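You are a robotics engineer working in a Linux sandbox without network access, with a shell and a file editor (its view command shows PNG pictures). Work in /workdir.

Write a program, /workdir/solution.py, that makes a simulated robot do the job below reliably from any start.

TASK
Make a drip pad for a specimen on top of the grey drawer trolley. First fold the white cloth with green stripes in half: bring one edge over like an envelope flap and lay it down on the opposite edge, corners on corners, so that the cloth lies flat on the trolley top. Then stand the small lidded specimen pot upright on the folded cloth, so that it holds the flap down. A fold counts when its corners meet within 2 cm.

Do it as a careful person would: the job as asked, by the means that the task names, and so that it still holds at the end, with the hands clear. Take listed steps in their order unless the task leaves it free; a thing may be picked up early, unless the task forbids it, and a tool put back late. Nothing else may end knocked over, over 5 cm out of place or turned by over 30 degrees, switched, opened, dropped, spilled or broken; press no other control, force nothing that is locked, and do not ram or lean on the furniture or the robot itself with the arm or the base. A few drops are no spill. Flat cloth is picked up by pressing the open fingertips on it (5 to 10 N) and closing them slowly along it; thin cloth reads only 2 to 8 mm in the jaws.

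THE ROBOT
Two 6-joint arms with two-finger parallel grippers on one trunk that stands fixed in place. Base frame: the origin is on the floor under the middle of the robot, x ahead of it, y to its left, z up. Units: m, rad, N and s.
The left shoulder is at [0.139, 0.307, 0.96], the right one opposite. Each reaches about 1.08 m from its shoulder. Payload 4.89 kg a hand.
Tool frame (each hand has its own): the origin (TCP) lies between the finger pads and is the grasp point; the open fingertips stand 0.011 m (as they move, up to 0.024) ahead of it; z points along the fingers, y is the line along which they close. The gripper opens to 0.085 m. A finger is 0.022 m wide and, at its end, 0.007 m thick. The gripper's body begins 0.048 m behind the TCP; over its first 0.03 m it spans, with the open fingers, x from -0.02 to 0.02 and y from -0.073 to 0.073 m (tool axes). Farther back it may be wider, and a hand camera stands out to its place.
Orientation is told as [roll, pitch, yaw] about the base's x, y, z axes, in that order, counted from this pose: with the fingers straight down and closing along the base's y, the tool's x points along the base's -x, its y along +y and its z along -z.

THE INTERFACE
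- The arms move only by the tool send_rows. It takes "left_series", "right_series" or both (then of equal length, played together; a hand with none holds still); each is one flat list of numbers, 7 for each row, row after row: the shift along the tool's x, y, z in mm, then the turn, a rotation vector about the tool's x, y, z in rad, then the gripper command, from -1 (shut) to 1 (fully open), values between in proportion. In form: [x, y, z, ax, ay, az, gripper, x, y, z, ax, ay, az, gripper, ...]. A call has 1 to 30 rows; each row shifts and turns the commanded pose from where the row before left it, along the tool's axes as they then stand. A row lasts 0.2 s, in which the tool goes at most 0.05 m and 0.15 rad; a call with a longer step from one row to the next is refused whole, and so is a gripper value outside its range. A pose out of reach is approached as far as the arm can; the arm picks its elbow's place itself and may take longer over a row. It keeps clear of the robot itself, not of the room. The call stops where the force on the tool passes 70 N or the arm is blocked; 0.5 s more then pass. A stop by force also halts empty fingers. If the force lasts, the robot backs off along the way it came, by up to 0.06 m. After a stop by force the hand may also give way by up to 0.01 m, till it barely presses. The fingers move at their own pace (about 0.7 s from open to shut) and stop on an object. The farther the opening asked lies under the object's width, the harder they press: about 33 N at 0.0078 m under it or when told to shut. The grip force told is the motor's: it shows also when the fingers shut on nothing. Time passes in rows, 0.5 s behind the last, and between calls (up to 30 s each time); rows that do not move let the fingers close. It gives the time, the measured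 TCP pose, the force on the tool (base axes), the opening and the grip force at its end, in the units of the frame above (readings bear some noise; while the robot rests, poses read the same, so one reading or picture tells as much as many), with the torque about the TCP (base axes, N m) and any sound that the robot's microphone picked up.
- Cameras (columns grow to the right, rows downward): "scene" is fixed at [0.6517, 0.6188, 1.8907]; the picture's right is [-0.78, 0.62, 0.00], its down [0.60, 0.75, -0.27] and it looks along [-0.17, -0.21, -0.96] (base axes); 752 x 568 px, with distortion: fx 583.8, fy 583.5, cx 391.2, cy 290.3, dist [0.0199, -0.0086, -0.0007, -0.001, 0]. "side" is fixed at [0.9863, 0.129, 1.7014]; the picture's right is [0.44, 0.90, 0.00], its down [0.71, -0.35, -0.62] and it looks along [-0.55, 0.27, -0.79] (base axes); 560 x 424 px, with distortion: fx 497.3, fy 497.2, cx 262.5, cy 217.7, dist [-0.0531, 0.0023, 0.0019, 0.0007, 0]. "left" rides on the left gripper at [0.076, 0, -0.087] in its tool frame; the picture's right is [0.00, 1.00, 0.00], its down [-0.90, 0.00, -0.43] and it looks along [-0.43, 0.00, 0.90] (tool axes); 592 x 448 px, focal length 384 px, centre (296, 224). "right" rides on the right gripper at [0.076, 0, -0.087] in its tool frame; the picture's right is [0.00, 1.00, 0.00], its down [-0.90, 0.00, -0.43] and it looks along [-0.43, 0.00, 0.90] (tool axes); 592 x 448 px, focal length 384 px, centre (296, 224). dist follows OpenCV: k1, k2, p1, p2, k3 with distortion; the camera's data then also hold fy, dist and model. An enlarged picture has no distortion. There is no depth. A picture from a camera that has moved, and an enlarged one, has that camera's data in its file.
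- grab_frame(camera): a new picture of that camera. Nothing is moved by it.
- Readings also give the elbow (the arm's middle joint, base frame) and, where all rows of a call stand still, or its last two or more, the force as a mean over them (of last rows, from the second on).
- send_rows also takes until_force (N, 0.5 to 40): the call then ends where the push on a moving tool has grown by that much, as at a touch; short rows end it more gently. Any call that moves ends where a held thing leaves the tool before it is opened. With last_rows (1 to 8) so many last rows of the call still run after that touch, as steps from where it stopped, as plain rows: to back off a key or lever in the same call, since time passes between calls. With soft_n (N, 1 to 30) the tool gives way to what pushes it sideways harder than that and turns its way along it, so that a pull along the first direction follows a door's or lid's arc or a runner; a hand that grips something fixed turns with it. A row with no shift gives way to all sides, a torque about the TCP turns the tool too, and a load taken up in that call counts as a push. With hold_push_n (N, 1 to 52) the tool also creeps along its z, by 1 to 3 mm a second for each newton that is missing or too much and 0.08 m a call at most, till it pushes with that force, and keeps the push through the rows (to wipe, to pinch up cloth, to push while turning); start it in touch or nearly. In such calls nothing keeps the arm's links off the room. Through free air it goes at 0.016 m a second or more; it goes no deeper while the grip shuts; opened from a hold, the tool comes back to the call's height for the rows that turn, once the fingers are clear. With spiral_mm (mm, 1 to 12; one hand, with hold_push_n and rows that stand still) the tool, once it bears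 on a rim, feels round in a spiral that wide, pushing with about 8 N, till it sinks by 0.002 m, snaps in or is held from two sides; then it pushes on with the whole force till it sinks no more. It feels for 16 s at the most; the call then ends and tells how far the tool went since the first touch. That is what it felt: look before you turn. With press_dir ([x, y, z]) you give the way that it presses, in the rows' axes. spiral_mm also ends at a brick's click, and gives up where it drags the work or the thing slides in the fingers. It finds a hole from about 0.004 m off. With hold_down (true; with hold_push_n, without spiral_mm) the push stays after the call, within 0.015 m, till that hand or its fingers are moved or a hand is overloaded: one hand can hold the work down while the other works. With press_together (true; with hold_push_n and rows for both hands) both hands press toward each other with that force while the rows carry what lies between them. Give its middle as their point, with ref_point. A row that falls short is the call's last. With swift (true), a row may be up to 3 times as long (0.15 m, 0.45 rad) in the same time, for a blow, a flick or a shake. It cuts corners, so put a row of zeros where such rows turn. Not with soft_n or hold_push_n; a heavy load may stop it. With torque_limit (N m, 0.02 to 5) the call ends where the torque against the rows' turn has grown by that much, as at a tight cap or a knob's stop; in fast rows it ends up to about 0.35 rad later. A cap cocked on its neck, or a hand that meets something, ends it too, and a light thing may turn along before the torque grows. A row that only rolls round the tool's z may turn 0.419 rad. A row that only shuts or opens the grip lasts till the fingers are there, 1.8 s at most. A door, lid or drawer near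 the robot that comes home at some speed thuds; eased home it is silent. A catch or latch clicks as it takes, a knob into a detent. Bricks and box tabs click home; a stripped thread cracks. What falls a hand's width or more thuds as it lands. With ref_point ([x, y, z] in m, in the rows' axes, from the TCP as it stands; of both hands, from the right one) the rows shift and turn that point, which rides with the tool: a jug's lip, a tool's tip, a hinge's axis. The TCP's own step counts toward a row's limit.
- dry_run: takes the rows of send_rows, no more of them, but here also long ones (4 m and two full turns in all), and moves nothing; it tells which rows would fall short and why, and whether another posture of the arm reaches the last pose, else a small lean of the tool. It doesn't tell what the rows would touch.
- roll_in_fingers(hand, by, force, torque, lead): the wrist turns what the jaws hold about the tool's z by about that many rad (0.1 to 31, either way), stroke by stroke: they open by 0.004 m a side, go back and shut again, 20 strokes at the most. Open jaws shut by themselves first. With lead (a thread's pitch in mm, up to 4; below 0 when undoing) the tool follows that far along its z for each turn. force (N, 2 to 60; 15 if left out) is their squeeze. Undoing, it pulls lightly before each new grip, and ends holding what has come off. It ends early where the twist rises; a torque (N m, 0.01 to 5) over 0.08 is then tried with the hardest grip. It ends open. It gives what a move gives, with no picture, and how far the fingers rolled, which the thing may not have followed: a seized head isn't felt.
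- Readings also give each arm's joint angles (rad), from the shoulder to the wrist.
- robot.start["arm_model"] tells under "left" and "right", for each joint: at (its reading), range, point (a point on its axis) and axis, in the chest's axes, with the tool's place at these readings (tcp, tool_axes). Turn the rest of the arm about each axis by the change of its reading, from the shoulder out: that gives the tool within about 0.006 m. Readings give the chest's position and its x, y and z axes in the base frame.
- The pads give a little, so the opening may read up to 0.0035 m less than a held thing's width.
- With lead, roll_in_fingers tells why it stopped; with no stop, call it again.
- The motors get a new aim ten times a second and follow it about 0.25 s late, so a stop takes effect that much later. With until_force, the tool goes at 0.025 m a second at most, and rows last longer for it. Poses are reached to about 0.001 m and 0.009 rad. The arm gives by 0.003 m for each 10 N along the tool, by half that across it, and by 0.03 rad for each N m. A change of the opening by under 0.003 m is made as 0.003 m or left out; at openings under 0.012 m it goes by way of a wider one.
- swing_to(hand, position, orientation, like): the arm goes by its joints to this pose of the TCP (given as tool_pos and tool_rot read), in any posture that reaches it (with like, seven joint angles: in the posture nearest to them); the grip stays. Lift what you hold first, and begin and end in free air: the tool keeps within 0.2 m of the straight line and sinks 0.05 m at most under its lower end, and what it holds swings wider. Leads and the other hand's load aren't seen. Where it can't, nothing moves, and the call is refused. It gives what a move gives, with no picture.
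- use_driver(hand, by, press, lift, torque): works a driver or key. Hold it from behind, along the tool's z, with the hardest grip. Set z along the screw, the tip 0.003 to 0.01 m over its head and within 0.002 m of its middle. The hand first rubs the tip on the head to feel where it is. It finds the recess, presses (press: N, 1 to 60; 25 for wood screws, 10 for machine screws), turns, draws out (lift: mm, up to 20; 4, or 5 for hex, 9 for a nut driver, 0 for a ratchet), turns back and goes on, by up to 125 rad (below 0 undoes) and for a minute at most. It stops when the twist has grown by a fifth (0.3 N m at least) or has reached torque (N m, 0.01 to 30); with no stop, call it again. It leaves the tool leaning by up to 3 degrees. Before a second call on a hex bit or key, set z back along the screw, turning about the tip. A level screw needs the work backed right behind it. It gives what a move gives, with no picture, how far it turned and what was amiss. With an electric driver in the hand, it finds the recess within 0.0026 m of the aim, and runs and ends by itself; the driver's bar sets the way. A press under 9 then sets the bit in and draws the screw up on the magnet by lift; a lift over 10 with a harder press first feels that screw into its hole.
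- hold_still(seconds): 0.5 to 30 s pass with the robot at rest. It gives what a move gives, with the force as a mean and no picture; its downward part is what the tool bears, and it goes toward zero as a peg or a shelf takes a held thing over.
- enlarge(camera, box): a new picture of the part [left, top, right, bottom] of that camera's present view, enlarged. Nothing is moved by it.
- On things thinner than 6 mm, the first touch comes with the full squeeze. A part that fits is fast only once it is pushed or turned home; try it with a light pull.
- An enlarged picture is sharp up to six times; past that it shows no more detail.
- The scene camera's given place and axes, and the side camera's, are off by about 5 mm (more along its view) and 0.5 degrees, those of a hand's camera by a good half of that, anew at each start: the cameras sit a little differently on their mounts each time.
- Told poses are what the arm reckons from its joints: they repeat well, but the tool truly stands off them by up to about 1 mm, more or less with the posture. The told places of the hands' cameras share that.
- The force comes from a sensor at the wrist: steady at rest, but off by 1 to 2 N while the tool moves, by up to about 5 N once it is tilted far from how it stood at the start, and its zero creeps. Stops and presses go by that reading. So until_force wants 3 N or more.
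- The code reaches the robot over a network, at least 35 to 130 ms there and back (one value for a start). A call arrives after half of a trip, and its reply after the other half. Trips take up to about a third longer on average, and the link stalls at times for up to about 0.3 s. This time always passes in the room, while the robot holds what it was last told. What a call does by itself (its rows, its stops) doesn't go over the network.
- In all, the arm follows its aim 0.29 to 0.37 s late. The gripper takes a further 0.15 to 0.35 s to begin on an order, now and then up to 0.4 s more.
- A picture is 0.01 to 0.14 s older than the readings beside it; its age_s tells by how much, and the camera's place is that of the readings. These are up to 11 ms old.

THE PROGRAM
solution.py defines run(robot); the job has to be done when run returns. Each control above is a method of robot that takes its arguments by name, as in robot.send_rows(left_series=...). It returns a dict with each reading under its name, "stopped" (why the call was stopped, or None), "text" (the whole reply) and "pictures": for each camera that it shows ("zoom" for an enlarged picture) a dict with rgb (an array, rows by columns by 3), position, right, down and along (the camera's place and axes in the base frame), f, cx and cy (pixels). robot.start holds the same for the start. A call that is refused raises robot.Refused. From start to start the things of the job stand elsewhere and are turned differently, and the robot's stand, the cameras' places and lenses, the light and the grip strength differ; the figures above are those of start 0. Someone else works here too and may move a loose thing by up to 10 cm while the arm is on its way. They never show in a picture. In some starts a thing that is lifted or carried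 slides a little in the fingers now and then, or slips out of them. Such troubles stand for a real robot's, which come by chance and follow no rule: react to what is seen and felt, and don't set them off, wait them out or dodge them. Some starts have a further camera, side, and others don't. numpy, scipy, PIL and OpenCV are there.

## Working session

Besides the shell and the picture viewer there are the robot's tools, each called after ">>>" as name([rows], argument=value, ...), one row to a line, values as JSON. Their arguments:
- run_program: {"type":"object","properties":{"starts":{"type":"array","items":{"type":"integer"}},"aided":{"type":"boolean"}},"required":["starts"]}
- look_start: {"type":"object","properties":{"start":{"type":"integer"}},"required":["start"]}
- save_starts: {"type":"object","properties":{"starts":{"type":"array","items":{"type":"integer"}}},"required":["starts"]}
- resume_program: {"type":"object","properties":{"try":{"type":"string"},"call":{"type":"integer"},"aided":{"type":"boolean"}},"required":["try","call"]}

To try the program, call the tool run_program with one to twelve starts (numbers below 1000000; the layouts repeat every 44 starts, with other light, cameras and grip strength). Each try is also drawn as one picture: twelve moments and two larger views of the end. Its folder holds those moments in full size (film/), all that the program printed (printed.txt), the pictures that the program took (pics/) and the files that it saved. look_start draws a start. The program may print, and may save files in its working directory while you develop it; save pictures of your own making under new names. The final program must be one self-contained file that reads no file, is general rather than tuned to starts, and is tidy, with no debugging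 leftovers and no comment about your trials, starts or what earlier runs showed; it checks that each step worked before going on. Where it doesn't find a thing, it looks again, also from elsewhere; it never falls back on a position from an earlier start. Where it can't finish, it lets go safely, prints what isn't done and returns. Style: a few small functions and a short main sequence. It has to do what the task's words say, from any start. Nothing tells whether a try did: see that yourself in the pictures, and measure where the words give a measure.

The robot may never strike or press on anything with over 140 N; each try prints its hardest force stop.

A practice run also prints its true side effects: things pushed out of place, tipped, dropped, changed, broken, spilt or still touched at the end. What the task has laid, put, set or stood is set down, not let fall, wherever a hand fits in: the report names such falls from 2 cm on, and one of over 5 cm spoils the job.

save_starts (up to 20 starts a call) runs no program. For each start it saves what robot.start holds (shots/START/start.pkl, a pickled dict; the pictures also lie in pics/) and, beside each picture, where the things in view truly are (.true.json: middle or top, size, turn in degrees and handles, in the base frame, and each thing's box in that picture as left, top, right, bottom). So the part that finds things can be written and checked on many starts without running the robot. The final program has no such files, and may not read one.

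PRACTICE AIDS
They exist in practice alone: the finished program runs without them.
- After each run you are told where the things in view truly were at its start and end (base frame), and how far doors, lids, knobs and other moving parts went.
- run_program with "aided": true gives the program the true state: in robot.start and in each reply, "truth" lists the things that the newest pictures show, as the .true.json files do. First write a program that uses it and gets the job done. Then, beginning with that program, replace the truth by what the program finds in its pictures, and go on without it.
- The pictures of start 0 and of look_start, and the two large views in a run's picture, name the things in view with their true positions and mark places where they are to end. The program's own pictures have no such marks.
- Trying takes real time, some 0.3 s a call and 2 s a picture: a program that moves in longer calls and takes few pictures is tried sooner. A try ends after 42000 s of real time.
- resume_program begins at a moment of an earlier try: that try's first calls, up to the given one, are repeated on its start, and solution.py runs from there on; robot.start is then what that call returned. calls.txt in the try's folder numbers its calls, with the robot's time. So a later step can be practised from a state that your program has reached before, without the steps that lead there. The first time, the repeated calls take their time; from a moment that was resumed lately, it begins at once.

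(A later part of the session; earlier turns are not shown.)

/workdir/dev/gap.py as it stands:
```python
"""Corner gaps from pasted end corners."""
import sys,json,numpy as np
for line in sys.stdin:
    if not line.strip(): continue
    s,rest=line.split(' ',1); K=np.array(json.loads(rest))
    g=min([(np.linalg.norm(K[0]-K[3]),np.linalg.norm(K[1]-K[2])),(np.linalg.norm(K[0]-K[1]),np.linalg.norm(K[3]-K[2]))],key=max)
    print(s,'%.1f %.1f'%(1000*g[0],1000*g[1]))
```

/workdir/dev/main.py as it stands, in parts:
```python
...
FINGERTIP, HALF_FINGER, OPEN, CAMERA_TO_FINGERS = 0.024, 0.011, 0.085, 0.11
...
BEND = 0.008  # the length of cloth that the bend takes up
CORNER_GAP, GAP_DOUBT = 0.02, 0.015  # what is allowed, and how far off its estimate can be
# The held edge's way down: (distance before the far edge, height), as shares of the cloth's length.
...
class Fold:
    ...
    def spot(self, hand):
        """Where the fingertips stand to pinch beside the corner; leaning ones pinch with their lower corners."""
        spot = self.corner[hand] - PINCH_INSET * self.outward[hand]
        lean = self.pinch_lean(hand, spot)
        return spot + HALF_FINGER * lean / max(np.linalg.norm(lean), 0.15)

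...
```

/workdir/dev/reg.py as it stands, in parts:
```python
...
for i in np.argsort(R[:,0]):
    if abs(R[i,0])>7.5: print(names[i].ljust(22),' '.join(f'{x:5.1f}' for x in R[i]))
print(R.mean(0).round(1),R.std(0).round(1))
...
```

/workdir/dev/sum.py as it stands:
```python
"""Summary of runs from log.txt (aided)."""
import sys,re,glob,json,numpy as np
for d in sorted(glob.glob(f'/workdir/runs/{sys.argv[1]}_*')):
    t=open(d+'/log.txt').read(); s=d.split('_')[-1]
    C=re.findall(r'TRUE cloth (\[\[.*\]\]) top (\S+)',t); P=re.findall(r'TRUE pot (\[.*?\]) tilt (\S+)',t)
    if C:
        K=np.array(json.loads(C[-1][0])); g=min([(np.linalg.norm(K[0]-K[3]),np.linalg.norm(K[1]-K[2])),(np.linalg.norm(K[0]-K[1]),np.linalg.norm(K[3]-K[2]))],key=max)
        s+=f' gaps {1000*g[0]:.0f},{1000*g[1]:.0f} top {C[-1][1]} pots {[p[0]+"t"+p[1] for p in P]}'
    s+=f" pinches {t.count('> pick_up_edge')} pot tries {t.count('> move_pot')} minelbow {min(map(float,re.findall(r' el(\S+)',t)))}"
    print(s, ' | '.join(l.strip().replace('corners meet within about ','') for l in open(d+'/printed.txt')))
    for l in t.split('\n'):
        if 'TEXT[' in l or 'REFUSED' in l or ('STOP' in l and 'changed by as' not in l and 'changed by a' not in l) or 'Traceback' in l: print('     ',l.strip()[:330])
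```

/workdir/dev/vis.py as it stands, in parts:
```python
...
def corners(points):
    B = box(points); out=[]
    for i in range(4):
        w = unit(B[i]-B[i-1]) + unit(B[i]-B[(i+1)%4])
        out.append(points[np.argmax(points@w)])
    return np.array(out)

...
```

>>> run_program(starts=[241,23,18,0], aided=true)

```text
start 241: the program ran to its end; ended at 109 s after 73 calls; force stops 0; side effects: none; picture: runs/033_start241/film.png
truly, at the start (base frame, m): cleaning cloth middle [0.885, 0.074, 0.916], its own corners [[0.724, 0.227, 0.917], [0.733, -0.075, 0.918], [1.036, -0.073, 0.917], [1.028, 0.229, 0.917]], 100% lying open; sample trolley top top [0.884, 0.075, 0.915], turned -90.0 degrees; urine pot middle [0.882, -0.15, 0.949], turned 0.0 degrees
truly, at the end (base frame, m): cleaning cloth middle [0.818, 0.07, 0.917], its own corners [[0.882, 0.231, 0.925], [0.904, -0.069, 0.924], [0.895, -0.075, 0.917], [0.874, 0.227, 0.916]], 51% lying open; sample trolley top top [0.884, 0.075, 0.915], turned -90.0 degrees; urine pot middle [0.827, 0.077, 0.951], turned 5.0 degrees
truly, parts that move: top sample trolley drawer slides from 0 (shut) to 355 (open) mm: 0 at the start, 0 to 0 on the way, 0 at the end; second sample trolley drawer slides from 0 (shut) to 355 (open) mm: 0 at the start, 0 to 0 on the way, 0 at the end
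By the pad's width, the left corners lie about 0.5 cm apart.
By the pad's width, the right corners lie about 2.8 cm apart.
The pot stands on the folded cloth.

start 23: the program ran to its end; ended at 109 s after 72 calls; force stops 0; side effects: none; picture: runs/033_start23/film.png
truly, at the start (base frame, m): cleaning cloth middle [0.934, -0.124, 0.916], its own corners [[1.095, -0.277, 0.917], [1.086, 0.025, 0.918], [0.783, 0.023, 0.917], [0.791, -0.28, 0.917]], 100% lying open; sample trolley top top [0.935, -0.125, 0.915], turned 90.0 degrees; urine pot middle [0.937, 0.1, 0.949], turned 180.0 degrees
truly, at the end (base frame, m): cleaning cloth middle [0.864, -0.127, 0.917], its own corners [[0.941, -0.281, 0.917], [0.931, 0.021, 0.917], [0.932, 0.024, 0.927], [0.939, -0.275, 0.927]], 53% lying open; sample trolley top top [0.935, -0.125, 0.915], turned 90.0 degrees; urine pot middle [0.871, -0.13, 0.951], turned 179.0 degrees
truly, parts that move: top sample trolley drawer slides from 0 (shut) to 355 (open) mm: 0 at the start, 0 to 0 on the way, 0 at the end; second sample trolley drawer slides from 0 (shut) to 355 (open) mm: 0 at the start, 0 to 0 on the way, 0 at the end
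By the pad's width, the left corners lie about 0.5 cm apart.
By the pad's width, the right corners lie about 0.7 cm apart.
The pot stands on the folded cloth.

start 18: the program ran to its end; ended at 95 s after 61 calls; force stops 0; side effects: none; picture: runs/033_start18/film.png
truly, at the start (base frame, m): cleaning cloth middle [0.477, -0.672, 0.916], its own corners [[0.472, -0.45, 0.917], [0.264, -0.67, 0.918], [0.48, -0.883, 0.917], [0.688, -0.663, 0.917]], 100% lying open; sample trolley top top [0.478, -0.671, 0.915], turned -135.0 degrees; urine pot middle [0.317, -0.829, 0.949], turned -45.0 degrees; top sample trolley drawer middle [0.402, -0.596, 0.783], slid to 0.0 (shut 0.0, open 0.355)
truly, at the end (base frame, m): cleaning cloth middle [0.526, -0.626, 0.918], its own corners [[0.361, -0.593, 0.916], [0.364, -0.575, 0.918], [0.59, -0.777, 0.916], [0.588, -0.771, 0.926]], 52% lying open; sample trolley top top [0.478, -0.671, 0.915], turned -135.0 degrees; urine pot middle [0.527, -0.628, 0.951], turned -49.0 degrees
truly, parts that move: top sample trolley drawer slides from 0 (shut) to 355 (open) mm: 0 at the start, 0 to 0 on the way, 0 at the end; second sample trolley drawer slides from 0 (shut) to 355 (open) mm: 0 at the start, 0 to 0 on the way, 0 at the end
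By the pad's width, the left corners lie about 1.4 cm apart.
By the pad's width, the right corners lie about 0.5 cm apart.
The pot stands on the folded cloth.

start 0: the program ran to its end; ended at 87 s after 60 calls; force stops 0; side effects: none; picture: runs/033_start0/film.png
truly, at the start (base frame, m): cleaning cloth middle [0.597, 0.482, 0.916], its own corners [[0.375, 0.476, 0.917], [0.594, 0.269, 0.918], [0.808, 0.485, 0.917], [0.588, 0.693, 0.917]], 100% lying open; sample trolley top top [0.595, 0.482, 0.915], turned -45.0 degrees; urine pot middle [0.753, 0.322, 0.949], turned 45.0 degrees; top sample trolley drawer middle [0.52, 0.407, 0.783], slid to 0.0 (shut 0.0, open 0.355)
truly, at the end (base frame, m): cleaning cloth middle [0.642, 0.431, 0.918], its own corners [[0.48, 0.371, 0.917], [0.485, 0.369, 0.927], [0.693, 0.586, 0.925], [0.699, 0.582, 0.916]], 53% lying open; sample trolley top top [0.595, 0.482, 0.915], turned -45.0 degrees; urine pot middle [0.643, 0.432, 0.951], turned 39.0 degrees
truly, parts that move: top sample trolley drawer slides from 0 (shut) to 355 (open) mm: 0 at the start, 0 to 0 on the way, 0 at the end
By the pad's width, the left corners lie about 0.3 cm apart.
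By the pad's width, the right corners lie about 0.1 cm apart.
The pot stands on the folded cloth.
```

```bash
cd /workdir && python3 dev/sum.py 033 | cut -c1-330 | sed 's/By the.*apart.//'; for s in 241 23; do sed -n '/> stand_pot/,$p' runs/033_start$s/log.txt | grep -v "grab_frame\|outline" | cut -c1-190; done
```

```text
start0 gaps 11,12 top 0.929 pots ['[0.753, 0.322, 0.949]t0', '[0.643, 0.432, 0.951]t0'] pinches 1 pot tries 1 minelbow 1.17  | The pot stands on the folded cloth.
start18 gaps 18,12 top 0.93 pots ['[0.317, -0.829, 0.949]t0', '[0.527, -0.628, 0.951]t0'] pinches 1 pot tries 1 minelbow 1.08  | The pot stands on the folded cloth.
start23 gaps 12,10 top 0.928 pots ['[0.937, 0.1, 0.949]t0', '[0.998, 0.104, 0.949]t0', '[0.871, -0.13, 0.951]t0'] pinches 1 pot tries 2 minelbow 1.13  | The pot stands on the folded cloth.
start241 gaps 13,13 top 0.931 pots ['[0.882, -0.15, 0.949]t0', '[0.881, -0.15, 0.949]t0', '[0.827, 0.077, 0.951]t0'] pinches 1 pot tries 2 minelbow 1.19  | The pot stands on the folded cloth.
      #52 t=70.1  R [ 0.891 -0.145  0.997] ln13 F[ 0. -0. -0.] w49.2 el1.24 STOP stopped in row 6 (right hand): the held thing left the tool; the comma
> stand_pot
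  > find_pot
    < pot_in (0.9169) = [ 0.876 -0.148  0.917]
  < find_pot  = [ 0.876 -0.148  0.917]
  > move_pot
    #44 t=57.1  L [0.42  0.33  1.219] ln0 F[0. 0. 0.] w84.9 el1.37
    #45 t=58.2  R [ 0.757 -0.057  1.047] ln5 F[ 0.  0. -0.] w85.1 el1.30
    > grip_pot
      #46 t=60.6  R [ 0.866 -0.155  1.037] ln13 F[ 0.  1. -1.] w85.1 el1.27
      < pot_in (0.9169) = [ 0.887 -0.147  0.917]
      #48 t=61.8  R [ 0.875 -0.154  1.038] ln12 F[0. 0. 0.] w85.1 el1.26
      < pot_in (0.9169) = [ 0.886 -0.147  0.917]
      #50 t=66.3 until_force=5 R [ 0.892 -0.144  0.956] ln13 F[-0.  0.  0.] w85.1 el1.24
      #51 t=68.1  R [ 0.892 -0.144  0.956] ln13 F[0. 0. 2.] w57.5 el1.24
    < grip_pot  = True
    #52 t=70.1  R [ 0.891 -0.145  0.997] ln13 F[ 0. -0. -0.] w49.2 el1.24 STOP stopped in row 6 (right hand): the held thing left the tool; the comma
    #53 t=71.7  R [ 0.891 -0.145  0.997] ln13 F[ 0. -0. -0.] w85.1 el1.24
    #54 t=74.0  R [ 0.874 -0.156  1.09 ] ln13 F[-0.  0. -0.] w85.1 el1.26
  < move_pot  = right
        TRUE pot [0.881, -0.15, 0.949] tilt 0 
  < pot_in (0.9169) = [ 0.885 -0.146  0.917]
  > find_pad
    #56 t=76.7  R [ 0.61  -0.063  1.257] ln19 F[ 0.  1. -1.] w85.1 el1.38
    < flat_corners (0.9169) = [[ 0.75   0.226  0.917] [ 0.763 -0.084  0.917] [ 0.917 -0.063  0.917] [ 0.896  0.237  0.917]]
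  < find_pad  = [0.832 0.079 0.917]
  > move_pot
    #58 t=78.0  L [0.42  0.33  1.217] ln0 F[-0. -0.  0.] w84.9 el1.37
    #59 t=79.0  R [ 0.61  -0.063  1.257] ln19 F[ 0.  0. -1.] w85.1 el1.38
    > grip_pot
      #60 t=81.8  R [ 0.873 -0.155  1.037] ln16 F[0. 0. 0.] w85.1 el1.27
      < pot_in (0.9169) = [ 0.886 -0.146  0.917]
      #62 t=86.4 until_force=5 R [ 0.891 -0.143  0.956] ln15 F[-0.  1.  0.] w85.1 el1.25
      #63 t=88.9  R [ 0.891 -0.143  0.956] ln15 F[-0.  0.  1.] w57.3 el1.25
    < grip_pot  = True
    #64 t=90.9  R [ 0.892 -0.143  0.998] ln15 F[ 0.  0. -1.] w57.3 el1.25
    #65 t=95.7  R [0.837 0.084 0.998] ln15 F[ 0. -0. -1.] w57.3 el1.19
    #66 t=99.6 until_force=3 R [0.837 0.084 0.957] ln15 F[0. 0. 0.] w57.3 el1.19 STOP stopped in row 16 (right hand): the force on the tool changed by as mu
    #67 t=101.0  R [0.837 0.084 0.957] ln15 F[ 0.  0. -0.] w85.1 el1.19
    #68 t=103.2  R [0.815 0.07  1.049] ln15 F[0. 0. 0.] w85.1 el1.22
  < move_pot  = right
        TRUE pot [0.827, 0.077, 0.951] tilt 0 
  < pot_in (0.9169) = [0.832 0.081 0.917]
  > find_pad
    #70 t=105.8  R [ 0.623 -0.057  1.257] ln18 F[-0.  0. -0.] w85.1 el1.37
    < flat_corners (0.9169) = [[ 0.747  0.224  0.917] [ 0.763 -0.084  0.917] [ 0.917 -0.061  0.917] [ 0.894  0.238  0.917]]
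  < find_pad  = [0.83  0.079 0.917]
< stand_pot  = None
#72 t=108.6  L [0.42  0.33  1.217] ln0 F[-1.  1.  1.] w84.9 el1.37 R [ 0.42  -0.33   1.217] ln0 F[0. 0. 1.] w85.1 el1.36
> stand_pot
  > find_pot
    < pot_in (0.9172) = [0.934 0.096 0.917]
  < find_pot  = [0.934 0.096 0.917]
  > move_pot
    #44 t=60.5  R [ 0.42  -0.33   1.218] ln0 F[-0. -0.  0.] w85.3 el1.36
    #45 t=61.4  L [0.791 0.003 1.047] ln15 F[ 0. -1.  1.] w85.3 el1.29
    > grip_pot
      #46 t=63.6  L [0.912 0.111 1.033] ln26 F[ 0. -1.  1.] w85.3 el1.26
      < pot_in (0.9172) = [0.937 0.1   0.917]
      #48 t=64.6  L [0.914 0.115 1.032] ln26 F[ 1. -1.  1.] w85.3 el1.26
      < pot_in (0.9172) = [0.937 0.1   0.917]
      #50 t=68.8 until_force=5 L [0.946 0.094 0.957] ln26 F[ 1. -1.  2.] w85.3 el1.21
      #51 t=70.7  L [0.946 0.094 0.956] ln26 F[ 1. -1.  2.] w50.5 el1.21
    < grip_pot  = False
    #52 t=72.3  L [0.946 0.094 0.956] ln26 F[ 1. -1.  2.] w85.3 el1.21
    #53 t=74.4  L [0.91  0.118 1.041] ln26 F[ 1. -2.  1.] w85.3 el1.27
  < move_pot  = left
        TRUE pot [0.998, 0.104, 0.949] tilt 0 
  < pot_in (0.9172) = [0.997 0.104 0.917]
  > find_pad
    #55 t=77.2  L [0.638 0.026 1.258] ln21 F[ 1. -1.  1.] w85.3 el1.37
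    < flat_corners (0.9172) = [[ 0.793  0.021  0.917] [ 0.804 -0.285  0.917] [ 0.943 -0.279  0.917] [ 0.94   0.019  0.917]]
  < find_pad  = [ 0.87  -0.131  0.917]
  > move_pot
    #57 t=78.4  R [ 0.421 -0.331  1.218] ln0 F[-1. -0. -0.] w85.3 el1.36
    #58 t=79.5  L [0.638 0.027 1.258] ln21 F[ 1. -1.  1.] w85.3 el1.37
    > grip_pot
      #59 t=82.4  L [0.969 0.111 1.032] ln28 F[ 0. -0.  2.] w85.3 el1.21
      < pot_in (0.9172) = [0.998 0.104 0.917]
      #61 t=86.6 until_force=5 L [1.009 0.102 0.957] ln28 F[ 1. -1.  2.] w85.3 el1.14
      #62 t=89.0  L [1.009 0.102 0.958] ln28 F[ 1. -2.  2.] w57.7 el1.14
    < grip_pot  = True
    #63 t=90.8  L [1.009 0.102 0.999] ln28 F[ 1. -1.  0.] w57.7 el1.13
    #64 t=96.3  L [ 0.882 -0.135  1.002] ln28 F[ 1. -1.  2.] w57.7 el1.15
    #65 t=100.4 until_force=3 L [ 0.881 -0.134  0.96 ] ln28 F[ 1. -1.  2.] w57.7 el1.15 STOP stopped in row 17 (left hand): the force on the tool changed by as muc
    #66 t=101.7  L [ 0.881 -0.134  0.959] ln28 F[ 1. -1.  1.] w85.3 el1.15
    #67 t=103.8  L [ 0.838 -0.12   1.044] ln28 F[ 2. -1.  2.] w85.3 el1.22
  < move_pot  = left
        TRUE pot [0.871, -0.13, 0.951] tilt 0 
  < pot_in (0.9172) = [ 0.873 -0.131  0.917]
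  > find_pad
    #69 t=106.3  L [0.639 0.026 1.257] ln21 F[ 0. -1.  2.] w85.3 el1.37
    < flat_corners (0.9172) = [[ 0.793  0.021  0.917] [ 0.806 -0.287  0.917] [ 0.945 -0.278  0.917] [ 0.939  0.018  0.917]]
  < find_pad  = [ 0.871 -0.131  0.917]
< stand_pot  = None
#71 t=109.3  L [0.42  0.329 1.219] ln0 F[-1. -0.  0.] w85.3 el1.36 R [ 0.419 -0.33   1.218] ln0 F[-1. -0.  0.] w85.3 el1.37
```

```bash
cd /workdir && sed -i 's/if abs(R\[i,0\])>7.5: print/if re.search(r"start(18|62|106) ",names[i]): print/' dev/reg.py && python3 dev/reg.py 022 023 030 033 | sort -k2,2 -s | grep " [LR] c"; python3 dev/sh.py 033 | head -4; sed -n '/> touch_corners/,/< check_fold/p' runs/033_start18/log.txt | cut -c1-170 | grep -v "grab_frame\|> pinch_spot" | head -52
```

```text
030_start62 L c0>1       5.6  25.6  19.3   0.7  21.6  15.1  26.0  38.0   1.0   4.0
022_start62 L c0>1       8.2  44.8  17.7  18.8  20.9  10.2  26.0  39.0   1.0   2.0
030_start18 L c0>1       9.5  29.1  18.9   0.8  23.0  17.9  27.0  39.0   1.0   1.0
022_start18 L c0>1       9.5  50.2  19.4  21.3  22.3  13.0  26.0  40.0   1.0   5.0
022_start106 L c0>1     10.7  34.5  19.6   4.2  23.0  13.7  24.0  38.0   1.0   3.0
033_start18 L c0>1      16.0  40.3  20.8   3.4  24.4  19.3  27.0  40.0   1.0  -2.0
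023_start18 L c0>1      21.1  47.9  25.4   1.4  23.8  20.0  27.0  40.0   1.0  -2.0
022_start18 R c3>2      -9.1  42.2  27.2  24.1  22.7  12.1   0.0   0.0   0.0  11.0
030_start18 R c3>2      -8.1  14.3  24.4  -2.1  21.3   9.3   0.0   0.0   0.0   9.0
022_start106 R c3>2     -6.4  33.1  23.2  16.3  23.4  12.8   0.0   0.0   0.0  10.0
030_start62 R c3>2      -4.5  18.6  20.9   2.2  24.1  13.5   0.0   0.0   0.0  11.0
023_start18 R c3>2      -4.4  19.3  23.7   0.0  22.7   7.9   0.0   0.0   0.0  10.0
022_start62 R c3>2      -4.3  17.5  25.5  -3.8  23.3  18.5   0.0   0.0   0.0  11.0
033_start18 R c3>2      -3.5  20.5  24.8  -0.8  22.0   8.5   0.0   0.0   0.0  10.0
033_start0     true  -7.1 seen  -4.1 | toward acute: lat   0.3 twist   6.0 sum   6.3 | shear err  -3.0 near bias   1.4 drift  -0.7
033_start18    true  -6.4 seen  -6.2 | toward acute: lat  -2.1 twist   9.3 sum   7.1 | shear err  -0.2 near bias  -0.3 drift  -4.2
033_start23    true  -5.5 seen  -6.0 | toward acute: lat   4.5 twist   1.4 sum   6.0 | shear err   0.5 near bias  -0.5 drift   0.1
033_start241   true  -6.0 seen  -8.0 | toward acute: lat   4.4 twist  -0.6 sum   3.8 | shear err   2.0 near bias   3.0 drift   1.9
    > touch_corners
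      #8 t=13.6  L [ 0.49  -0.469  1.018] ln30 F[-1.  1.  1.] w29.6 el1.18 R [ 0.682 -0.659  1.013] ln0 F[ 0. -0.  0.] w30.0 el1.35
        < corner_near ([ 0.475 -0.453  0.913], [-0.001  1.414  0.   ], 0.0400) = [ 0.474 -0.454  0.913]
      < pinch_spot  = [ 0.485 -0.475  0.913]
        < corner_near ([ 0.69  -0.668  0.913], [ 1.414  0.001 -0.   ], 0.0400) = [ 0.69  -0.665  0.913]
      < pinch_spot  = [ 0.677 -0.662  0.913]
      #11 t=15.9  L [ 0.486 -0.475  0.959] ln27 F[-1.  0.  0.] w29.6 el1.13 R [ 0.677 -0.661  0.96 ] ln0 F[ 0. -0.  0.] w30.0 el1.35
      #12 t=18.6 until_force=3 L [ 0.486 -0.475  0.921] ln27 F[-1.  1.  2.] w29.6 el1.13 R [ 0.677 -0.661  0.92 ] ln0 F[ 0. -0. -0.] w30.0 el1.34 STOP stopped in row 10 (
        < corner_near ([ 0.474 -0.454  0.913], [-0.001  1.414  0.   ], 0.0400) = [ 0.472 -0.452  0.917]
      < pinch_spot  = [ 0.483 -0.473  0.917]
        < corner_near ([ 0.69  -0.665  0.913], [ 1.414  0.001 -0.   ], 0.0400) = [ 0.687 -0.663  0.917]
      < pinch_spot  = [ 0.674 -0.659  0.917]
    < touch_corners  = True
    #15 t=20.8 hold_push_n=7 L [ 0.487 -0.477  0.921] ln27 F[-1.  1.  5.] w29.6 el1.13 R [ 0.677 -0.661  0.915] ln0 F[-1.  1.  8.] w30.4 el1.34
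    #16 t=28.4 hold_push_n=7 L [ 0.487 -0.478  0.921] ln27 F[-0.  1.  8.] w2.9 el1.13 R [ 0.677 -0.662  0.916] ln0 F[-1.  0.  7.] w2.5 el1.34
    #17 t=30.1  L [ 0.48  -0.485  0.957] ln30 F[-0.  0.  0.] w2.5 el1.16 R [ 0.67  -0.669  0.953] ln0 F[-1.  0.  0.] w2.5 el1.35
  < pick_up_edge  = {l:[ 0.487 -0.478  0.917], r:[ 0.677 -0.662  0.917]}
  > lay_flap
    #18 t=32.1  L [ 0.53  -0.435  1.046] ln30 F[-0.  0.  0.] w2.5 el1.20 R [ 0.72  -0.62   1.042] ln0 F[-1.  1. -0.] w2.5 el1.34
    #19 t=34.1  L [ 0.484 -0.48   1.018] ln31 F[-0.  0.  1.] w2.5 el1.17 R [ 0.674 -0.664  1.012] ln0 F[-0.  1.  0.] w2.5 el1.35
          TRUE cloth [[0.477, -0.467, 1.025], [0.37, -0.569, 0.918], [0.59, -0.778, 0.917], [0.679, -0.669, 1.011]] top 1.025 open 0.62
    < corner_near ([ 0.372 -0.56   0.917], [-1.414 -0.001  0.   ], 0.0500) = [ 0.37  -0.573  0.917]
    < corner_near ([ 0.588 -0.771  0.917], [ 0.001 -1.414  0.   ], 0.0500) = [ 0.594 -0.774  0.917]
    #22 t=36.8  L [ 0.444 -0.527  1.001] ln35 F[-0.  1.  1.] w2.5 el1.13 R [ 0.641 -0.704  0.995] ln0 F[0. 0. 0.] w2.5 el1.36
          TRUE cloth [[0.438, -0.514, 1.007], [0.37, -0.569, 0.918], [0.59, -0.778, 0.917], [0.645, -0.709, 0.995]] top 1.007 open 0.53
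    < corner_near ([ 0.37  -0.573  0.917], [-1.414 -0.001  0.   ], 0.0400) = [ 0.37  -0.573  0.917]
    < corner_near ([ 0.594 -0.774  0.917], [ 0.001 -1.414  0.   ], 0.0400) = [ 0.592 -0.775  0.917]
    #25 t=39.2  L [ 0.418 -0.556  0.972] ln38 F[-1.  1.  1.] w2.5 el1.11 R [ 0.614 -0.733  0.966] ln0 F[-0.  1.  1.] w2.5 el1.36
          TRUE cloth [[0.411, -0.542, 0.977], [0.37, -0.569, 0.918], [0.59, -0.778, 0.917], [0.619, -0.738, 0.965]] top 0.977 open 0.51
    < corner_near ([ 0.37  -0.573  0.917], [-1.414 -0.001  0.   ], 0.0250) = [ 0.37  -0.572  0.917]
    < corner_near ([ 0.593 -0.775  0.917], [ 0.001 -1.414  0.   ], 0.0250) = [ 0.592 -0.776  0.917]
    #28 t=41.5  L [ 0.406 -0.569  0.946] ln39 F[-1.  1.  1.] w2.5 el1.09 R [ 0.602 -0.747  0.941] ln0 F[0. 0. 0.] w2.5 el1.36
          TRUE cloth [[0.4, -0.554, 0.952], [0.367, -0.573, 0.918], [0.59, -0.778, 0.917], [0.607, -0.752, 0.941]] top 0.952 open 0.5
    < corner_near ([ 0.37  -0.573  0.917], [-1.414 -0.001  0.   ], 0.0250) = [ 0.367 -0.575  0.917]
    < corner_near ([ 0.592 -0.775  0.917], [ 0.001 -1.414  0.   ], 0.0250) = [ 0.591 -0.776  0.917]
    #31 t=43.4  L [ 0.402 -0.574  0.936] ln40 F[-1.  1.  1.] w2.5 el1.09 R [ 0.597 -0.752  0.93 ] ln0 F[-0.  0.  1.] w2.5 el1.35
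    #32 t=44.8  L [ 0.402 -0.574  0.935] ln40 F[-1.  1.  1.] w15.6 el1.09 R [ 0.597 -0.752  0.93 ] ln0 F[-0.  0.  1.] w16.3 el1.35
    #33 t=46.2  L [ 0.387 -0.589  0.943] ln44 F[-1.  1.  0.] w15.6 el1.09 R [ 0.583 -0.767  0.938] ln0 F[-0. -0.  0.] w16.3 el1.36
    #34 t=47.8  L [ 0.388 -0.589  0.973] ln45 F[-1.  1.  0.] w15.6 el1.10 R [ 0.583 -0.767  0.967] ln0 F[ 0.  0. -0.] w16.3 el1.36
  < lay_flap  = None
  > smooth_flap
    #35 t=49.2  L [ 0.415 -0.559  0.961] ln39 F[-1.  1.  1.] w0.0 el1.11 R [ 0.609 -0.738  0.957] ln0 F[-0. -0.  0.] w0.0 el1.36
    #36 t=50.6  L [ 0.411 -0.563  0.935] ln38 F[-1.  1.  1.] w0.0 el1.09 R [ 0.606 -0.742  0.929] ln0 F[-0.  0.  1.] w0.0 el1.35
    #37 t=52.1  L [ 0.398 -0.577  0.928] ln40 F[-2.  1.  1.] w0.0 el1.08 R [ 0.593 -0.756  0.922] ln1 F[-0. -0.  0.] w0.0 el1.35
    #38 t=53.7  L [ 0.385 -0.592  0.926] ln44 F[-1.  2.  1.] w0.0 el1.08 R [ 0.58  -0.771  0.921] ln0 F[0. 0. 1.] w0.0 el1.35
    #39 t=54.9  L [ 0.384 -0.592  0.963] ln46 F[-1.  2.  0.] w0.0 el1.09 R [ 0.58  -0.77   0.957] ln0 F[ 0.  0. -0.] w0.0 el1.36
  < smooth_flap  = None
  > check_fold
    #40 t=56.9  L [ 0.48  -0.488  1.019] ln32 F[-1.  0.  0.] w85.1 el1.16 R [ 0.675 -0.667  1.013] ln0 F[0. 0. 0.] w85.1 el1.35
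          TRUE cloth [[0.361, -0.593, 0.916], [0.364, -0.575, 0.918], [0.59, -0.777, 0.916], [0.588, -0.771, 0.926]] top 0.93 open 0.52
    < corner_near ([ 0.37  -0.573  0.917], [-1.414 -0.001  0.   ], 0.0800) = [ 0.363 -0.59   0.92 ]
    < corner_near ([ 0.475 -0.468  0.917], [-0.001  1.414  0.   ], 0.0800) = [ 0.461 -0.475  0.92 ]
```

```bash
cd /workdir && python3 - <<'E'
s=open('/workdir/dev/main.py').read()
def rep(a,b):
    global s
    assert s.count(a)==1,(s.count(a),a)
    s=s.replace(a,b)
rep('''        """Where the fingertips stand to pinch beside the corner; leaning ones pinch with their lower corners."""''',
'''        """Where the fingertips stand to pinch; leaning ones pinch with their lower corners and slide as they press."""''')
rep("return spot + HALF_FINGER * lean / max(np.linalg.norm(lean), 0.15)","return spot + HALF_FINGER * lean * (1 / max(np.linalg.norm(lean), 0.15) - 0.7)")
rep("CORNER_GAP, GAP_DOUBT = 0.02, 0.015","CORNER_GAP, GAP_DOUBT = 0.02, 0.02")
open('/workdir/dev/main.py','w').write(s)
E
cp dev/main.py solution.py
```

```text
(no output)
```

>>> run_program(starts=[282,326,264,265,267,269,271,272,273,275,289,307])

```text
start 282: the program ran to its end; ended at 89 s after 60 calls; force stops 0; side effects: none; picture: runs/034_start282/film.png
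truly, at the start (base frame, m): cleaning cloth middle [0.477, -0.672, 0.916], its own corners [[0.472, -0.45, 0.917], [0.264, -0.67, 0.918], [0.48, -0.883, 0.917], [0.688, -0.663, 0.917]], 100% lying open; sample trolley top top [0.478, -0.671, 0.915], turned -135.0 degrees; urine pot middle [0.317, -0.829, 0.949], turned -45.0 degrees; top sample trolley drawer middle [0.402, -0.596, 0.783], slid to 0.0 (shut 0.0, open 0.355)
truly, at the end (base frame, m): cleaning cloth middle [0.53, -0.63, 0.918], its own corners [[0.362, -0.59, 0.92], [0.368, -0.579, 0.918], [0.593, -0.782, 0.917], [0.595, -0.776, 0.927]], 51% lying open; sample trolley top top [0.478, -0.671, 0.915], turned -135.0 degrees; urine pot middle [0.533, -0.634, 0.951], turned -45.0 degrees
truly, parts that move: top sample trolley drawer slides from 0 (shut) to 355 (open) mm: 0 at the start, 0 to 0 on the way, 0 at the end; second sample trolley drawer slides from 0 (shut) to 355 (open) mm: 0 at the start, 0 to 0 on the way, 0 at the end
By the pad's width, the left corners lie about 2.6 cm apart.
By the pad's width, the right corners lie about 0.3 cm apart.
The pot stands on the folded cloth.

start 326: the program ran to its end; ended at 113 s after 74 calls; force stops 0; side effects: none; picture: runs/034_start326/film.png
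truly, at the start (base frame, m): cleaning cloth middle [0.477, -0.672, 0.916], its own corners [[0.472, -0.45, 0.917], [0.264, -0.67, 0.918], [0.48, -0.883, 0.917], [0.688, -0.663, 0.917]], 100% lying open; sample trolley top top [0.478, -0.671, 0.915], turned -135.0 degrees; urine pot middle [0.317, -0.829, 0.949], turned -45.0 degrees; top sample trolley drawer middle [0.402, -0.596, 0.783], slid to 0.0 (shut 0.0, open 0.355)
truly, at the end (base frame, m): cleaning cloth middle [0.532, -0.624, 0.918], its own corners [[0.366, -0.58, 0.92], [0.37, -0.571, 0.918], [0.593, -0.777, 0.917], [0.596, -0.771, 0.927]], 51% lying open; sample trolley top top [0.478, -0.671, 0.915], turned -135.0 degrees; urine pot middle [0.535, -0.628, 0.951], turned -47.0 degrees
truly, parts that move: top sample trolley drawer slides from 0 (shut) to 355 (open) mm: 0 at the start, 0 to 0 on the way, 0 at the end
By the pad's width, the left corners lie about 0.9 cm apart.
By the pad's width, the right corners lie about 0.3 cm apart.
The pot stands on the folded cloth.

start 264: the program ran to its end; ended at 95 s after 65 calls; force stops 0; side effects: none; picture: runs/034_start264/film.png
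truly, at the start (base frame, m): cleaning cloth middle [0.597, 0.482, 0.916], its own corners [[0.375, 0.476, 0.917], [0.594, 0.269, 0.918], [0.808, 0.485, 0.917], [0.588, 0.693, 0.917]], 100% lying open; sample trolley top top [0.595, 0.482, 0.915], turned -45.0 degrees; urine pot middle [0.753, 0.322, 0.949], turned 45.0 degrees; top sample trolley drawer middle [0.52, 0.407, 0.783], slid to 0.0 (shut 0.0, open 0.355)
truly, at the end (base frame, m): cleaning cloth middle [0.648, 0.424, 0.918], its own corners [[0.485, 0.358, 0.917], [0.491, 0.37, 0.926], [0.696, 0.582, 0.919], [0.695, 0.577, 0.917]], 52% lying open; sample trolley top top [0.595, 0.482, 0.915], turned -45.0 degrees; urine pot middle [0.65, 0.423, 0.951], turned 45.0 degrees
truly, parts that move: top sample trolley drawer slides from 0 (shut) to 355 (open) mm: 0 at the start, 0 to 0 on the way, 0 at the end; second sample trolley drawer slides from 0 (shut) to 355 (open) mm: 0 at the start, 0 to 0 on the way, 0 at the end
By the pad's width, the left corners lie about 0.4 cm apart.
By the pad's width, the right corners lie about 1.7 cm apart.
The pot stands on the folded cloth.

start 265: the program ran to its end; ended at 89 s after 61 calls; force stops 0; side effects: none; picture: runs/034_start265/film.png
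truly, at the start (base frame, m): cleaning cloth middle [0.763, -0.091, 0.916], its own corners [[0.602, 0.062, 0.917], [0.611, -0.24, 0.918], [0.914, -0.238, 0.917], [0.906, 0.064, 0.917]], 100% lying open; sample trolley top top [0.762, -0.09, 0.915], turned -90.0 degrees; urine pot middle [0.76, -0.315, 0.949], turned 0.0 degrees; top sample trolley drawer middle [0.656, -0.09, 0.783], slid to 0.0 (shut 0.0, open 0.355)
truly, at the end (base frame, m): cleaning cloth middle [0.686, -0.096, 0.917], its own corners [[0.753, 0.061, 0.926], [0.762, -0.237, 0.925], [0.764, -0.243, 0.917], [0.751, 0.059, 0.916]], 52% lying open; sample trolley top top [0.762, -0.09, 0.915], turned -90.0 degrees; urine pot middle [0.687, -0.095, 0.951], turned -1.0 degrees
truly, parts that move: top sample trolley drawer slides from 0 (shut) to 355 (open) mm: 0 at the start, 0 to 0 on the way, 0 at the end; second sample trolley drawer slides from 0 (shut) to 355 (open) mm: 0 at the start, 0 to 0 on the way, 0 at the end
By the pad's width, the left corners lie about 0.3 cm apart.
By the pad's width, the right corners lie about 0.0 cm apart.
The pot stands on the folded cloth.

start 267: the program ran to its end; ended at 84 s after 60 calls; force stops 0; side effects: none; picture: runs/034_start267/film.png
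truly, at the start (base frame, m): cleaning cloth middle [0.763, -0.028, 0.916], its own corners [[0.602, 0.125, 0.917], [0.611, -0.177, 0.918], [0.914, -0.175, 0.917], [0.906, 0.127, 0.917]], 100% lying open; sample trolley top top [0.762, -0.027, 0.915], turned -90.0 degrees; urine pot middle [0.76, -0.252, 0.949], turned 0.0 degrees
truly, at the end (base frame, m): cleaning cloth middle [0.714, -0.029, 0.917], its own corners [[0.787, 0.127, 0.922], [0.792, -0.171, 0.922], [0.791, -0.177, 0.916], [0.781, 0.125, 0.916]], 52% lying open; sample trolley top top [0.762, -0.027, 0.915], turned -90.0 degrees; urine pot middle [0.716, -0.028, 0.951], turned 1.0 degrees
truly, parts that move: top sample trolley drawer slides from 0 (shut) to 355 (open) mm: 0 at the start, 0 to 0 on the way, 0 at the end; second sample trolley drawer slides from 0 (shut) to 355 (open) mm: 0 at the start, 0 to 0 on the way, 0 at the end
By the pad's width, the left corners lie about 1.3 cm apart.
By the pad's width, the right corners lie about 0.2 cm apart.
The pot stands on the folded cloth.

start 269: the program ran to its end; ended at 89 s after 60 calls; force stops 0; side effects: none; picture: runs/034_start269/film.png
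truly, at the start (base frame, m): cleaning cloth middle [0.878, 0.024, 0.916], its own corners [[0.717, 0.177, 0.917], [0.726, -0.125, 0.918], [1.029, -0.123, 0.917], [1.021, 0.179, 0.917]], 100% lying open; sample trolley top top [0.877, 0.025, 0.915], turned -90.0 degrees; urine pot middle [0.875, -0.2, 0.949], turned 0.0 degrees
truly, at the end (base frame, m): cleaning cloth middle [0.803, 0.023, 0.917], its own corners [[0.863, 0.18, 0.926], [0.882, -0.118, 0.923], [0.885, -0.123, 0.916], [0.866, 0.179, 0.916]], 53% lying open; sample trolley top top [0.877, 0.025, 0.915], turned -90.0 degrees; urine pot middle [0.803, 0.023, 0.951], turned 3.0 degrees
truly, parts that move: top sample trolley drawer slides from 0 (shut) to 355 (open) mm: 0 at the start, 0 to 0 on the way, 0 at the end; second sample trolley drawer slides from 0 (shut) to 355 (open) mm: 0 at the start, 0 to 0 on the way, 0 at the end
By the pad's width, the left corners lie about 0.4 cm apart.
By the pad's width, the right corners lie about 1.1 cm apart.
The pot stands on the folded cloth.

start 271: the program ran to its end; ended at 82 s after 60 calls; force stops 0; side effects: none; picture: runs/034_start271/film.png
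truly, at the start (base frame, m): cleaning cloth middle [0.763, 0.098, 0.916], its own corners [[0.602, 0.251, 0.917], [0.611, -0.051, 0.918], [0.914, -0.049, 0.917], [0.906, 0.253, 0.917]], 100% lying open; sample trolley top top [0.762, 0.099, 0.915], turned -90.0 degrees; urine pot middle [0.76, -0.126, 0.949], turned 0.0 degrees; top sample trolley drawer middle [0.656, 0.099, 0.783], slid to 0.0 (shut 0.0, open 0.355)
truly, at the end (base frame, m): cleaning cloth middle [0.691, 0.1, 0.917], its own corners [[0.763, 0.257, 0.917], [0.769, -0.04, 0.924], [0.766, -0.049, 0.917], [0.757, 0.253, 0.917]], 52% lying open; sample trolley top top [0.762, 0.099, 0.915], turned -90.0 degrees; urine pot middle [0.69, 0.102, 0.951], turned -2.0 degrees
truly, parts that move: top sample trolley drawer slides from 0 (shut) to 355 (open) mm: 0 at the start, 0 to 0 on the way, 0 at the end; cool box lid turns from 0 (shut) to 105 (open) degrees: -0 at the start, -0 to -0 on the way, -0 at the end; second sample trolley drawer slides from 0 (shut) to 355 (open) mm: 0 at the start, 0 to 0 on the way, 0 at the end
By the pad's width, the left corners lie about 0.2 cm apart.
By the pad's width, the right corners lie about 0.6 cm apart.
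The pot stands on the folded cloth.

start 272: the program ran to its end; ended at 80 s after 61 calls; force stops 0; side effects: none; picture: runs/034_start272/film.png
truly, at the start (base frame, m): cleaning cloth middle [0.786, -0.026, 0.916], its own corners [[0.625, 0.127, 0.917], [0.634, -0.175, 0.918], [0.937, -0.173, 0.917], [0.929, 0.129, 0.917]], 100% lying open; sample trolley top top [0.785, -0.025, 0.915], turned -90.0 degrees; urine pot middle [0.783, -0.25, 0.949], turned 0.0 degrees; top sample trolley drawer middle [0.679, -0.025, 0.783], slid to 0.0 (shut 0.0, open 0.355)
truly, at the end (base frame, m): cleaning cloth middle [0.71, -0.028, 0.917], its own corners [[0.775, 0.129, 0.926], [0.786, -0.163, 0.918], [0.791, -0.174, 0.916], [0.774, 0.128, 0.916]], 52% lying open; sample trolley top top [0.785, -0.025, 0.915], turned -90.0 degrees; urine pot middle [0.709, -0.028, 0.951], turned 1.0 degrees; cool box lid middle [0.699, 0.62, 1.175], turned to -0.0 degrees (shut 0.0, open 105.0)
truly, parts that move: top sample trolley drawer slides from 0 (shut) to 355 (open) mm: 0 at the start, 0 to 0 on the way, 0 at the end; cool box lid turns from 0 (shut) to 105 (open) degrees: -0 at the start, -0 to -0 on the way, -0 at the end; second sample trolley drawer slides from 0 (shut) to 355 (open) mm: 0 at the start, 0 to 0 on the way, 0 at the end
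By the pad's width, the left corners lie about 0.9 cm apart.
By the pad's width, the right corners lie about 0.2 cm apart.
The pot stands on the folded cloth.

start 273: the program ran to its end; ended at 106 s after 76 calls; force stops 0; side effects: none; picture: runs/034_start273/film.png
truly, at the start (base frame, m): cleaning cloth middle [0.757, 0.024, 0.916], its own corners [[0.596, 0.177, 0.917], [0.605, -0.125, 0.918], [0.908, -0.123, 0.917], [0.9, 0.179, 0.917]], 100% lying open; sample trolley top top [0.756, 0.025, 0.915], turned -90.0 degrees; urine pot middle [0.754, -0.2, 0.949], turned 0.0 degrees
truly, at the end (base frame, m): cleaning cloth middle [0.717, 0.025, 0.917], its own corners [[0.789, 0.183, 0.922], [0.796, -0.115, 0.916], [0.792, -0.125, 0.917], [0.784, 0.178, 0.916]], 52% lying open; sample trolley top top [0.756, 0.025, 0.915], turned -90.0 degrees; urine pot middle [0.723, 0.027, 0.951], turned 1.0 degrees; cool box lid middle [0.699, 0.67, 1.175], turned to -0.0 degrees (shut 0.0, open 105.0)
truly, parts that move: top sample trolley drawer slides from 0 (shut) to 355 (open) mm: 0 at the start, 0 to 0 on the way, 0 at the end; cool box lid turns from 0 (shut) to 105 (open) degrees: -0 at the start, -0 to -0 on the way, -0 at the end
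By the pad's width, the left corners lie about 1.2 cm apart.
By the pad's width, the right corners lie about 0.4 cm apart.
The pot stands on the folded cloth.

start 275: the program ran to its end; ended at 105 s after 70 calls; force stops 0; side effects: none; picture: runs/034_start275/film.png
truly, at the start (base frame, m): cleaning cloth middle [0.846, -0.026, 0.916], its own corners [[0.685, 0.127, 0.917], [0.694, -0.175, 0.918], [0.997, -0.173, 0.917], [0.989, 0.129, 0.917]], 100% lying open; sample trolley top top [0.845, -0.025, 0.915], turned -90.0 degrees; urine pot middle [0.843, -0.25, 0.949], turned 0.0 degrees; top sample trolley drawer middle [0.739, -0.025, 0.783], slid to 0.0 (shut 0.0, open 0.355)
truly, at the end (base frame, m): cleaning cloth middle [0.784, -0.016, 0.917], its own corners [[0.861, 0.137, 0.924], [0.861, -0.158, 0.916], [0.854, -0.168, 0.917], [0.855, 0.135, 0.917]], 52% lying open; sample trolley top top [0.845, -0.025, 0.915], turned -90.0 degrees; urine pot middle [0.79, -0.014, 0.951], turned 0.0 degrees
truly, parts that move: top sample trolley drawer slides from 0 (shut) to 355 (open) mm: 0 at the start, 0 to 0 on the way, 0 at the end; second sample trolley drawer slides from 0 (shut) to 355 (open) mm: 0 at the start, 0 to 0 on the way, 0 at the end
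By the pad's width, the left corners lie about 1.7 cm apart.
By the pad's width, the right corners lie about 0.7 cm apart.
The pot stands on the folded cloth.

start 289: the program ran to its end; ended at 90 s after 60 calls; force stops 0; side effects: none; picture: runs/034_start289/film.png
truly, at the start (base frame, m): cleaning cloth middle [0.803, 0.062, 0.916], its own corners [[1.025, 0.068, 0.917], [0.806, 0.276, 0.918], [0.592, 0.06, 0.917], [0.812, -0.148, 0.917]], 100% lying open; sample trolley top top [0.805, 0.062, 0.915], turned 135.0 degrees; urine pot middle [0.647, 0.223, 0.949], turned -135.0 degrees
truly, at the end (base frame, m): cleaning cloth middle [0.757, 0.109, 0.918], its own corners [[0.922, 0.167, 0.917], [0.915, 0.164, 0.924], [0.699, -0.044, 0.926], [0.702, -0.043, 0.916]], 52% lying open; sample trolley top top [0.805, 0.062, 0.915], turned 135.0 degrees; urine pot middle [0.762, 0.112, 0.951], turned -136.0 degrees
truly, parts that move: top sample trolley drawer slides from 0 (shut) to 355 (open) mm: 0 at the start, 0 to 0 on the way, 0 at the end; second sample trolley drawer slides from 0 (shut) to 355 (open) mm: 0 at the start, 0 to 0 on the way, 0 at the end
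By the pad's width, the left corners lie about 0.0 cm apart.
By the pad's width, the right corners lie about 0.8 cm apart.
The pot stands on the folded cloth.

start 307: the program ran to its end; ended at 82 s after 60 calls; force stops 0; side effects: none; picture: runs/034_start307/film.png
truly, at the start (base frame, m): cleaning cloth middle [0.868, 0.057, 0.916], its own corners [[1.09, 0.062, 0.917], [0.871, 0.27, 0.918], [0.657, 0.054, 0.917], [0.877, -0.154, 0.917]], 100% lying open; sample trolley top top [0.87, 0.057, 0.915], turned 135.0 degrees; urine pot middle [0.712, 0.217, 0.949], turned -135.0 degrees
truly, at the end (base frame, m): cleaning cloth middle [0.819, 0.107, 0.918], its own corners [[0.984, 0.164, 0.917], [0.976, 0.159, 0.928], [0.757, -0.046, 0.927], [0.762, -0.043, 0.916]], 52% lying open; sample trolley top top [0.87, 0.057, 0.915], turned 135.0 degrees; urine pot middle [0.821, 0.109, 0.951], turned -140.0 degrees
By the pad's width, the left corners lie about 1.3 cm apart.
By the pad's width, the right corners lie about 1.0 cm apart.
The pot stands on the folded cloth.
```

```bash
cd /workdir && cmp dev/main.py solution.py && python3 dev/gap.py <<'E'
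282 [[0.362, -0.59, 0.92], [0.368, -0.579, 0.918], [0.593, -0.782, 0.917], [0.595, -0.776, 0.927]]
326 [[0.366, -0.58, 0.92], [0.37, -0.571, 0.918], [0.593, -0.777, 0.917], [0.596, -0.771, 0.927]]
264 [[0.485, 0.358, 0.917], [0.491, 0.37, 0.926], [0.696, 0.582, 0.919], [0.695, 0.577, 0.917]]
265 [[0.753, 0.061, 0.926], [0.762, -0.237, 0.925], [0.764, -0.243, 0.917], [0.751, 0.059, 0.916]]
267 [[0.787, 0.127, 0.922], [0.792, -0.171, 0.922], [0.791, -0.177, 0.916], [0.781, 0.125, 0.916]]
269 [[0.863, 0.18, 0.926], [0.882, -0.118, 0.923], [0.885, -0.123, 0.916], [0.866, 0.179, 0.916]]
271 [[0.763, 0.257, 0.917], [0.769, -0.04, 0.924], [0.766, -0.049, 0.917], [0.757, 0.253, 0.917]]
272 [[0.775, 0.129, 0.926], [0.786, -0.163, 0.918], [0.791, -0.174, 0.916], [0.774, 0.128, 0.916]]
273 [[0.789, 0.183, 0.922], [0.796, -0.115, 0.916], [0.792, -0.125, 0.917], [0.784, 0.178, 0.916]]
275 [[0.861, 0.137, 0.924], [0.861, -0.158, 0.916], [0.854, -0.168, 0.917], [0.855, 0.135, 0.917]]
289 [[0.922, 0.167, 0.917], [0.915, 0.164, 0.924], [0.699, -0.044, 0.926], [0.702, -0.043, 0.916]]
307 [[0.984, 0.164, 0.917], [0.976, 0.159, 0.928], [0.757, -0.046, 0.927], [0.762, -0.043, 0.916]]
E
cat > dev/ends.py <<'E'
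"""Montage of each try's last hand view of the pad."""
import sys,glob,cv2,numpy as np
ims=[]
for d in sorted(glob.glob(f'/workdir/runs/{sys.argv[1]}_*')):
    f=sorted(glob.glob(d+'/pics/*.png'))[-1]; im=cv2.resize(cv2.imread(f)[30:330,110:490],(304,240),interpolation=cv2.INTER_AREA)
    cv2.putText(im,d.split('start')[-1]+' '+f.split('_')[-1][:-4],(4,16),0,0.55,(0,255,255),2); ims.append(im)
while len(ims)%4: ims.append(ims[0]*0)
cv2.imwrite('/workdir/dev/m.png',np.vstack([np.hstack(ims[i:i+4]) for i in range(0,len(ims),4)]))
E
python3 dev/ends.py 034
```

```text
282 12.7 11.8
326 10.0 12.0
264 16.2 5.5
265 10.4 10.2
267 8.7 8.5
269 10.5 9.1
271 7.2 11.8
272 10.1 12.2
273 9.3 10.8
275 9.4 12.2
289 10.3 10.5
307 14.5 12.4
```

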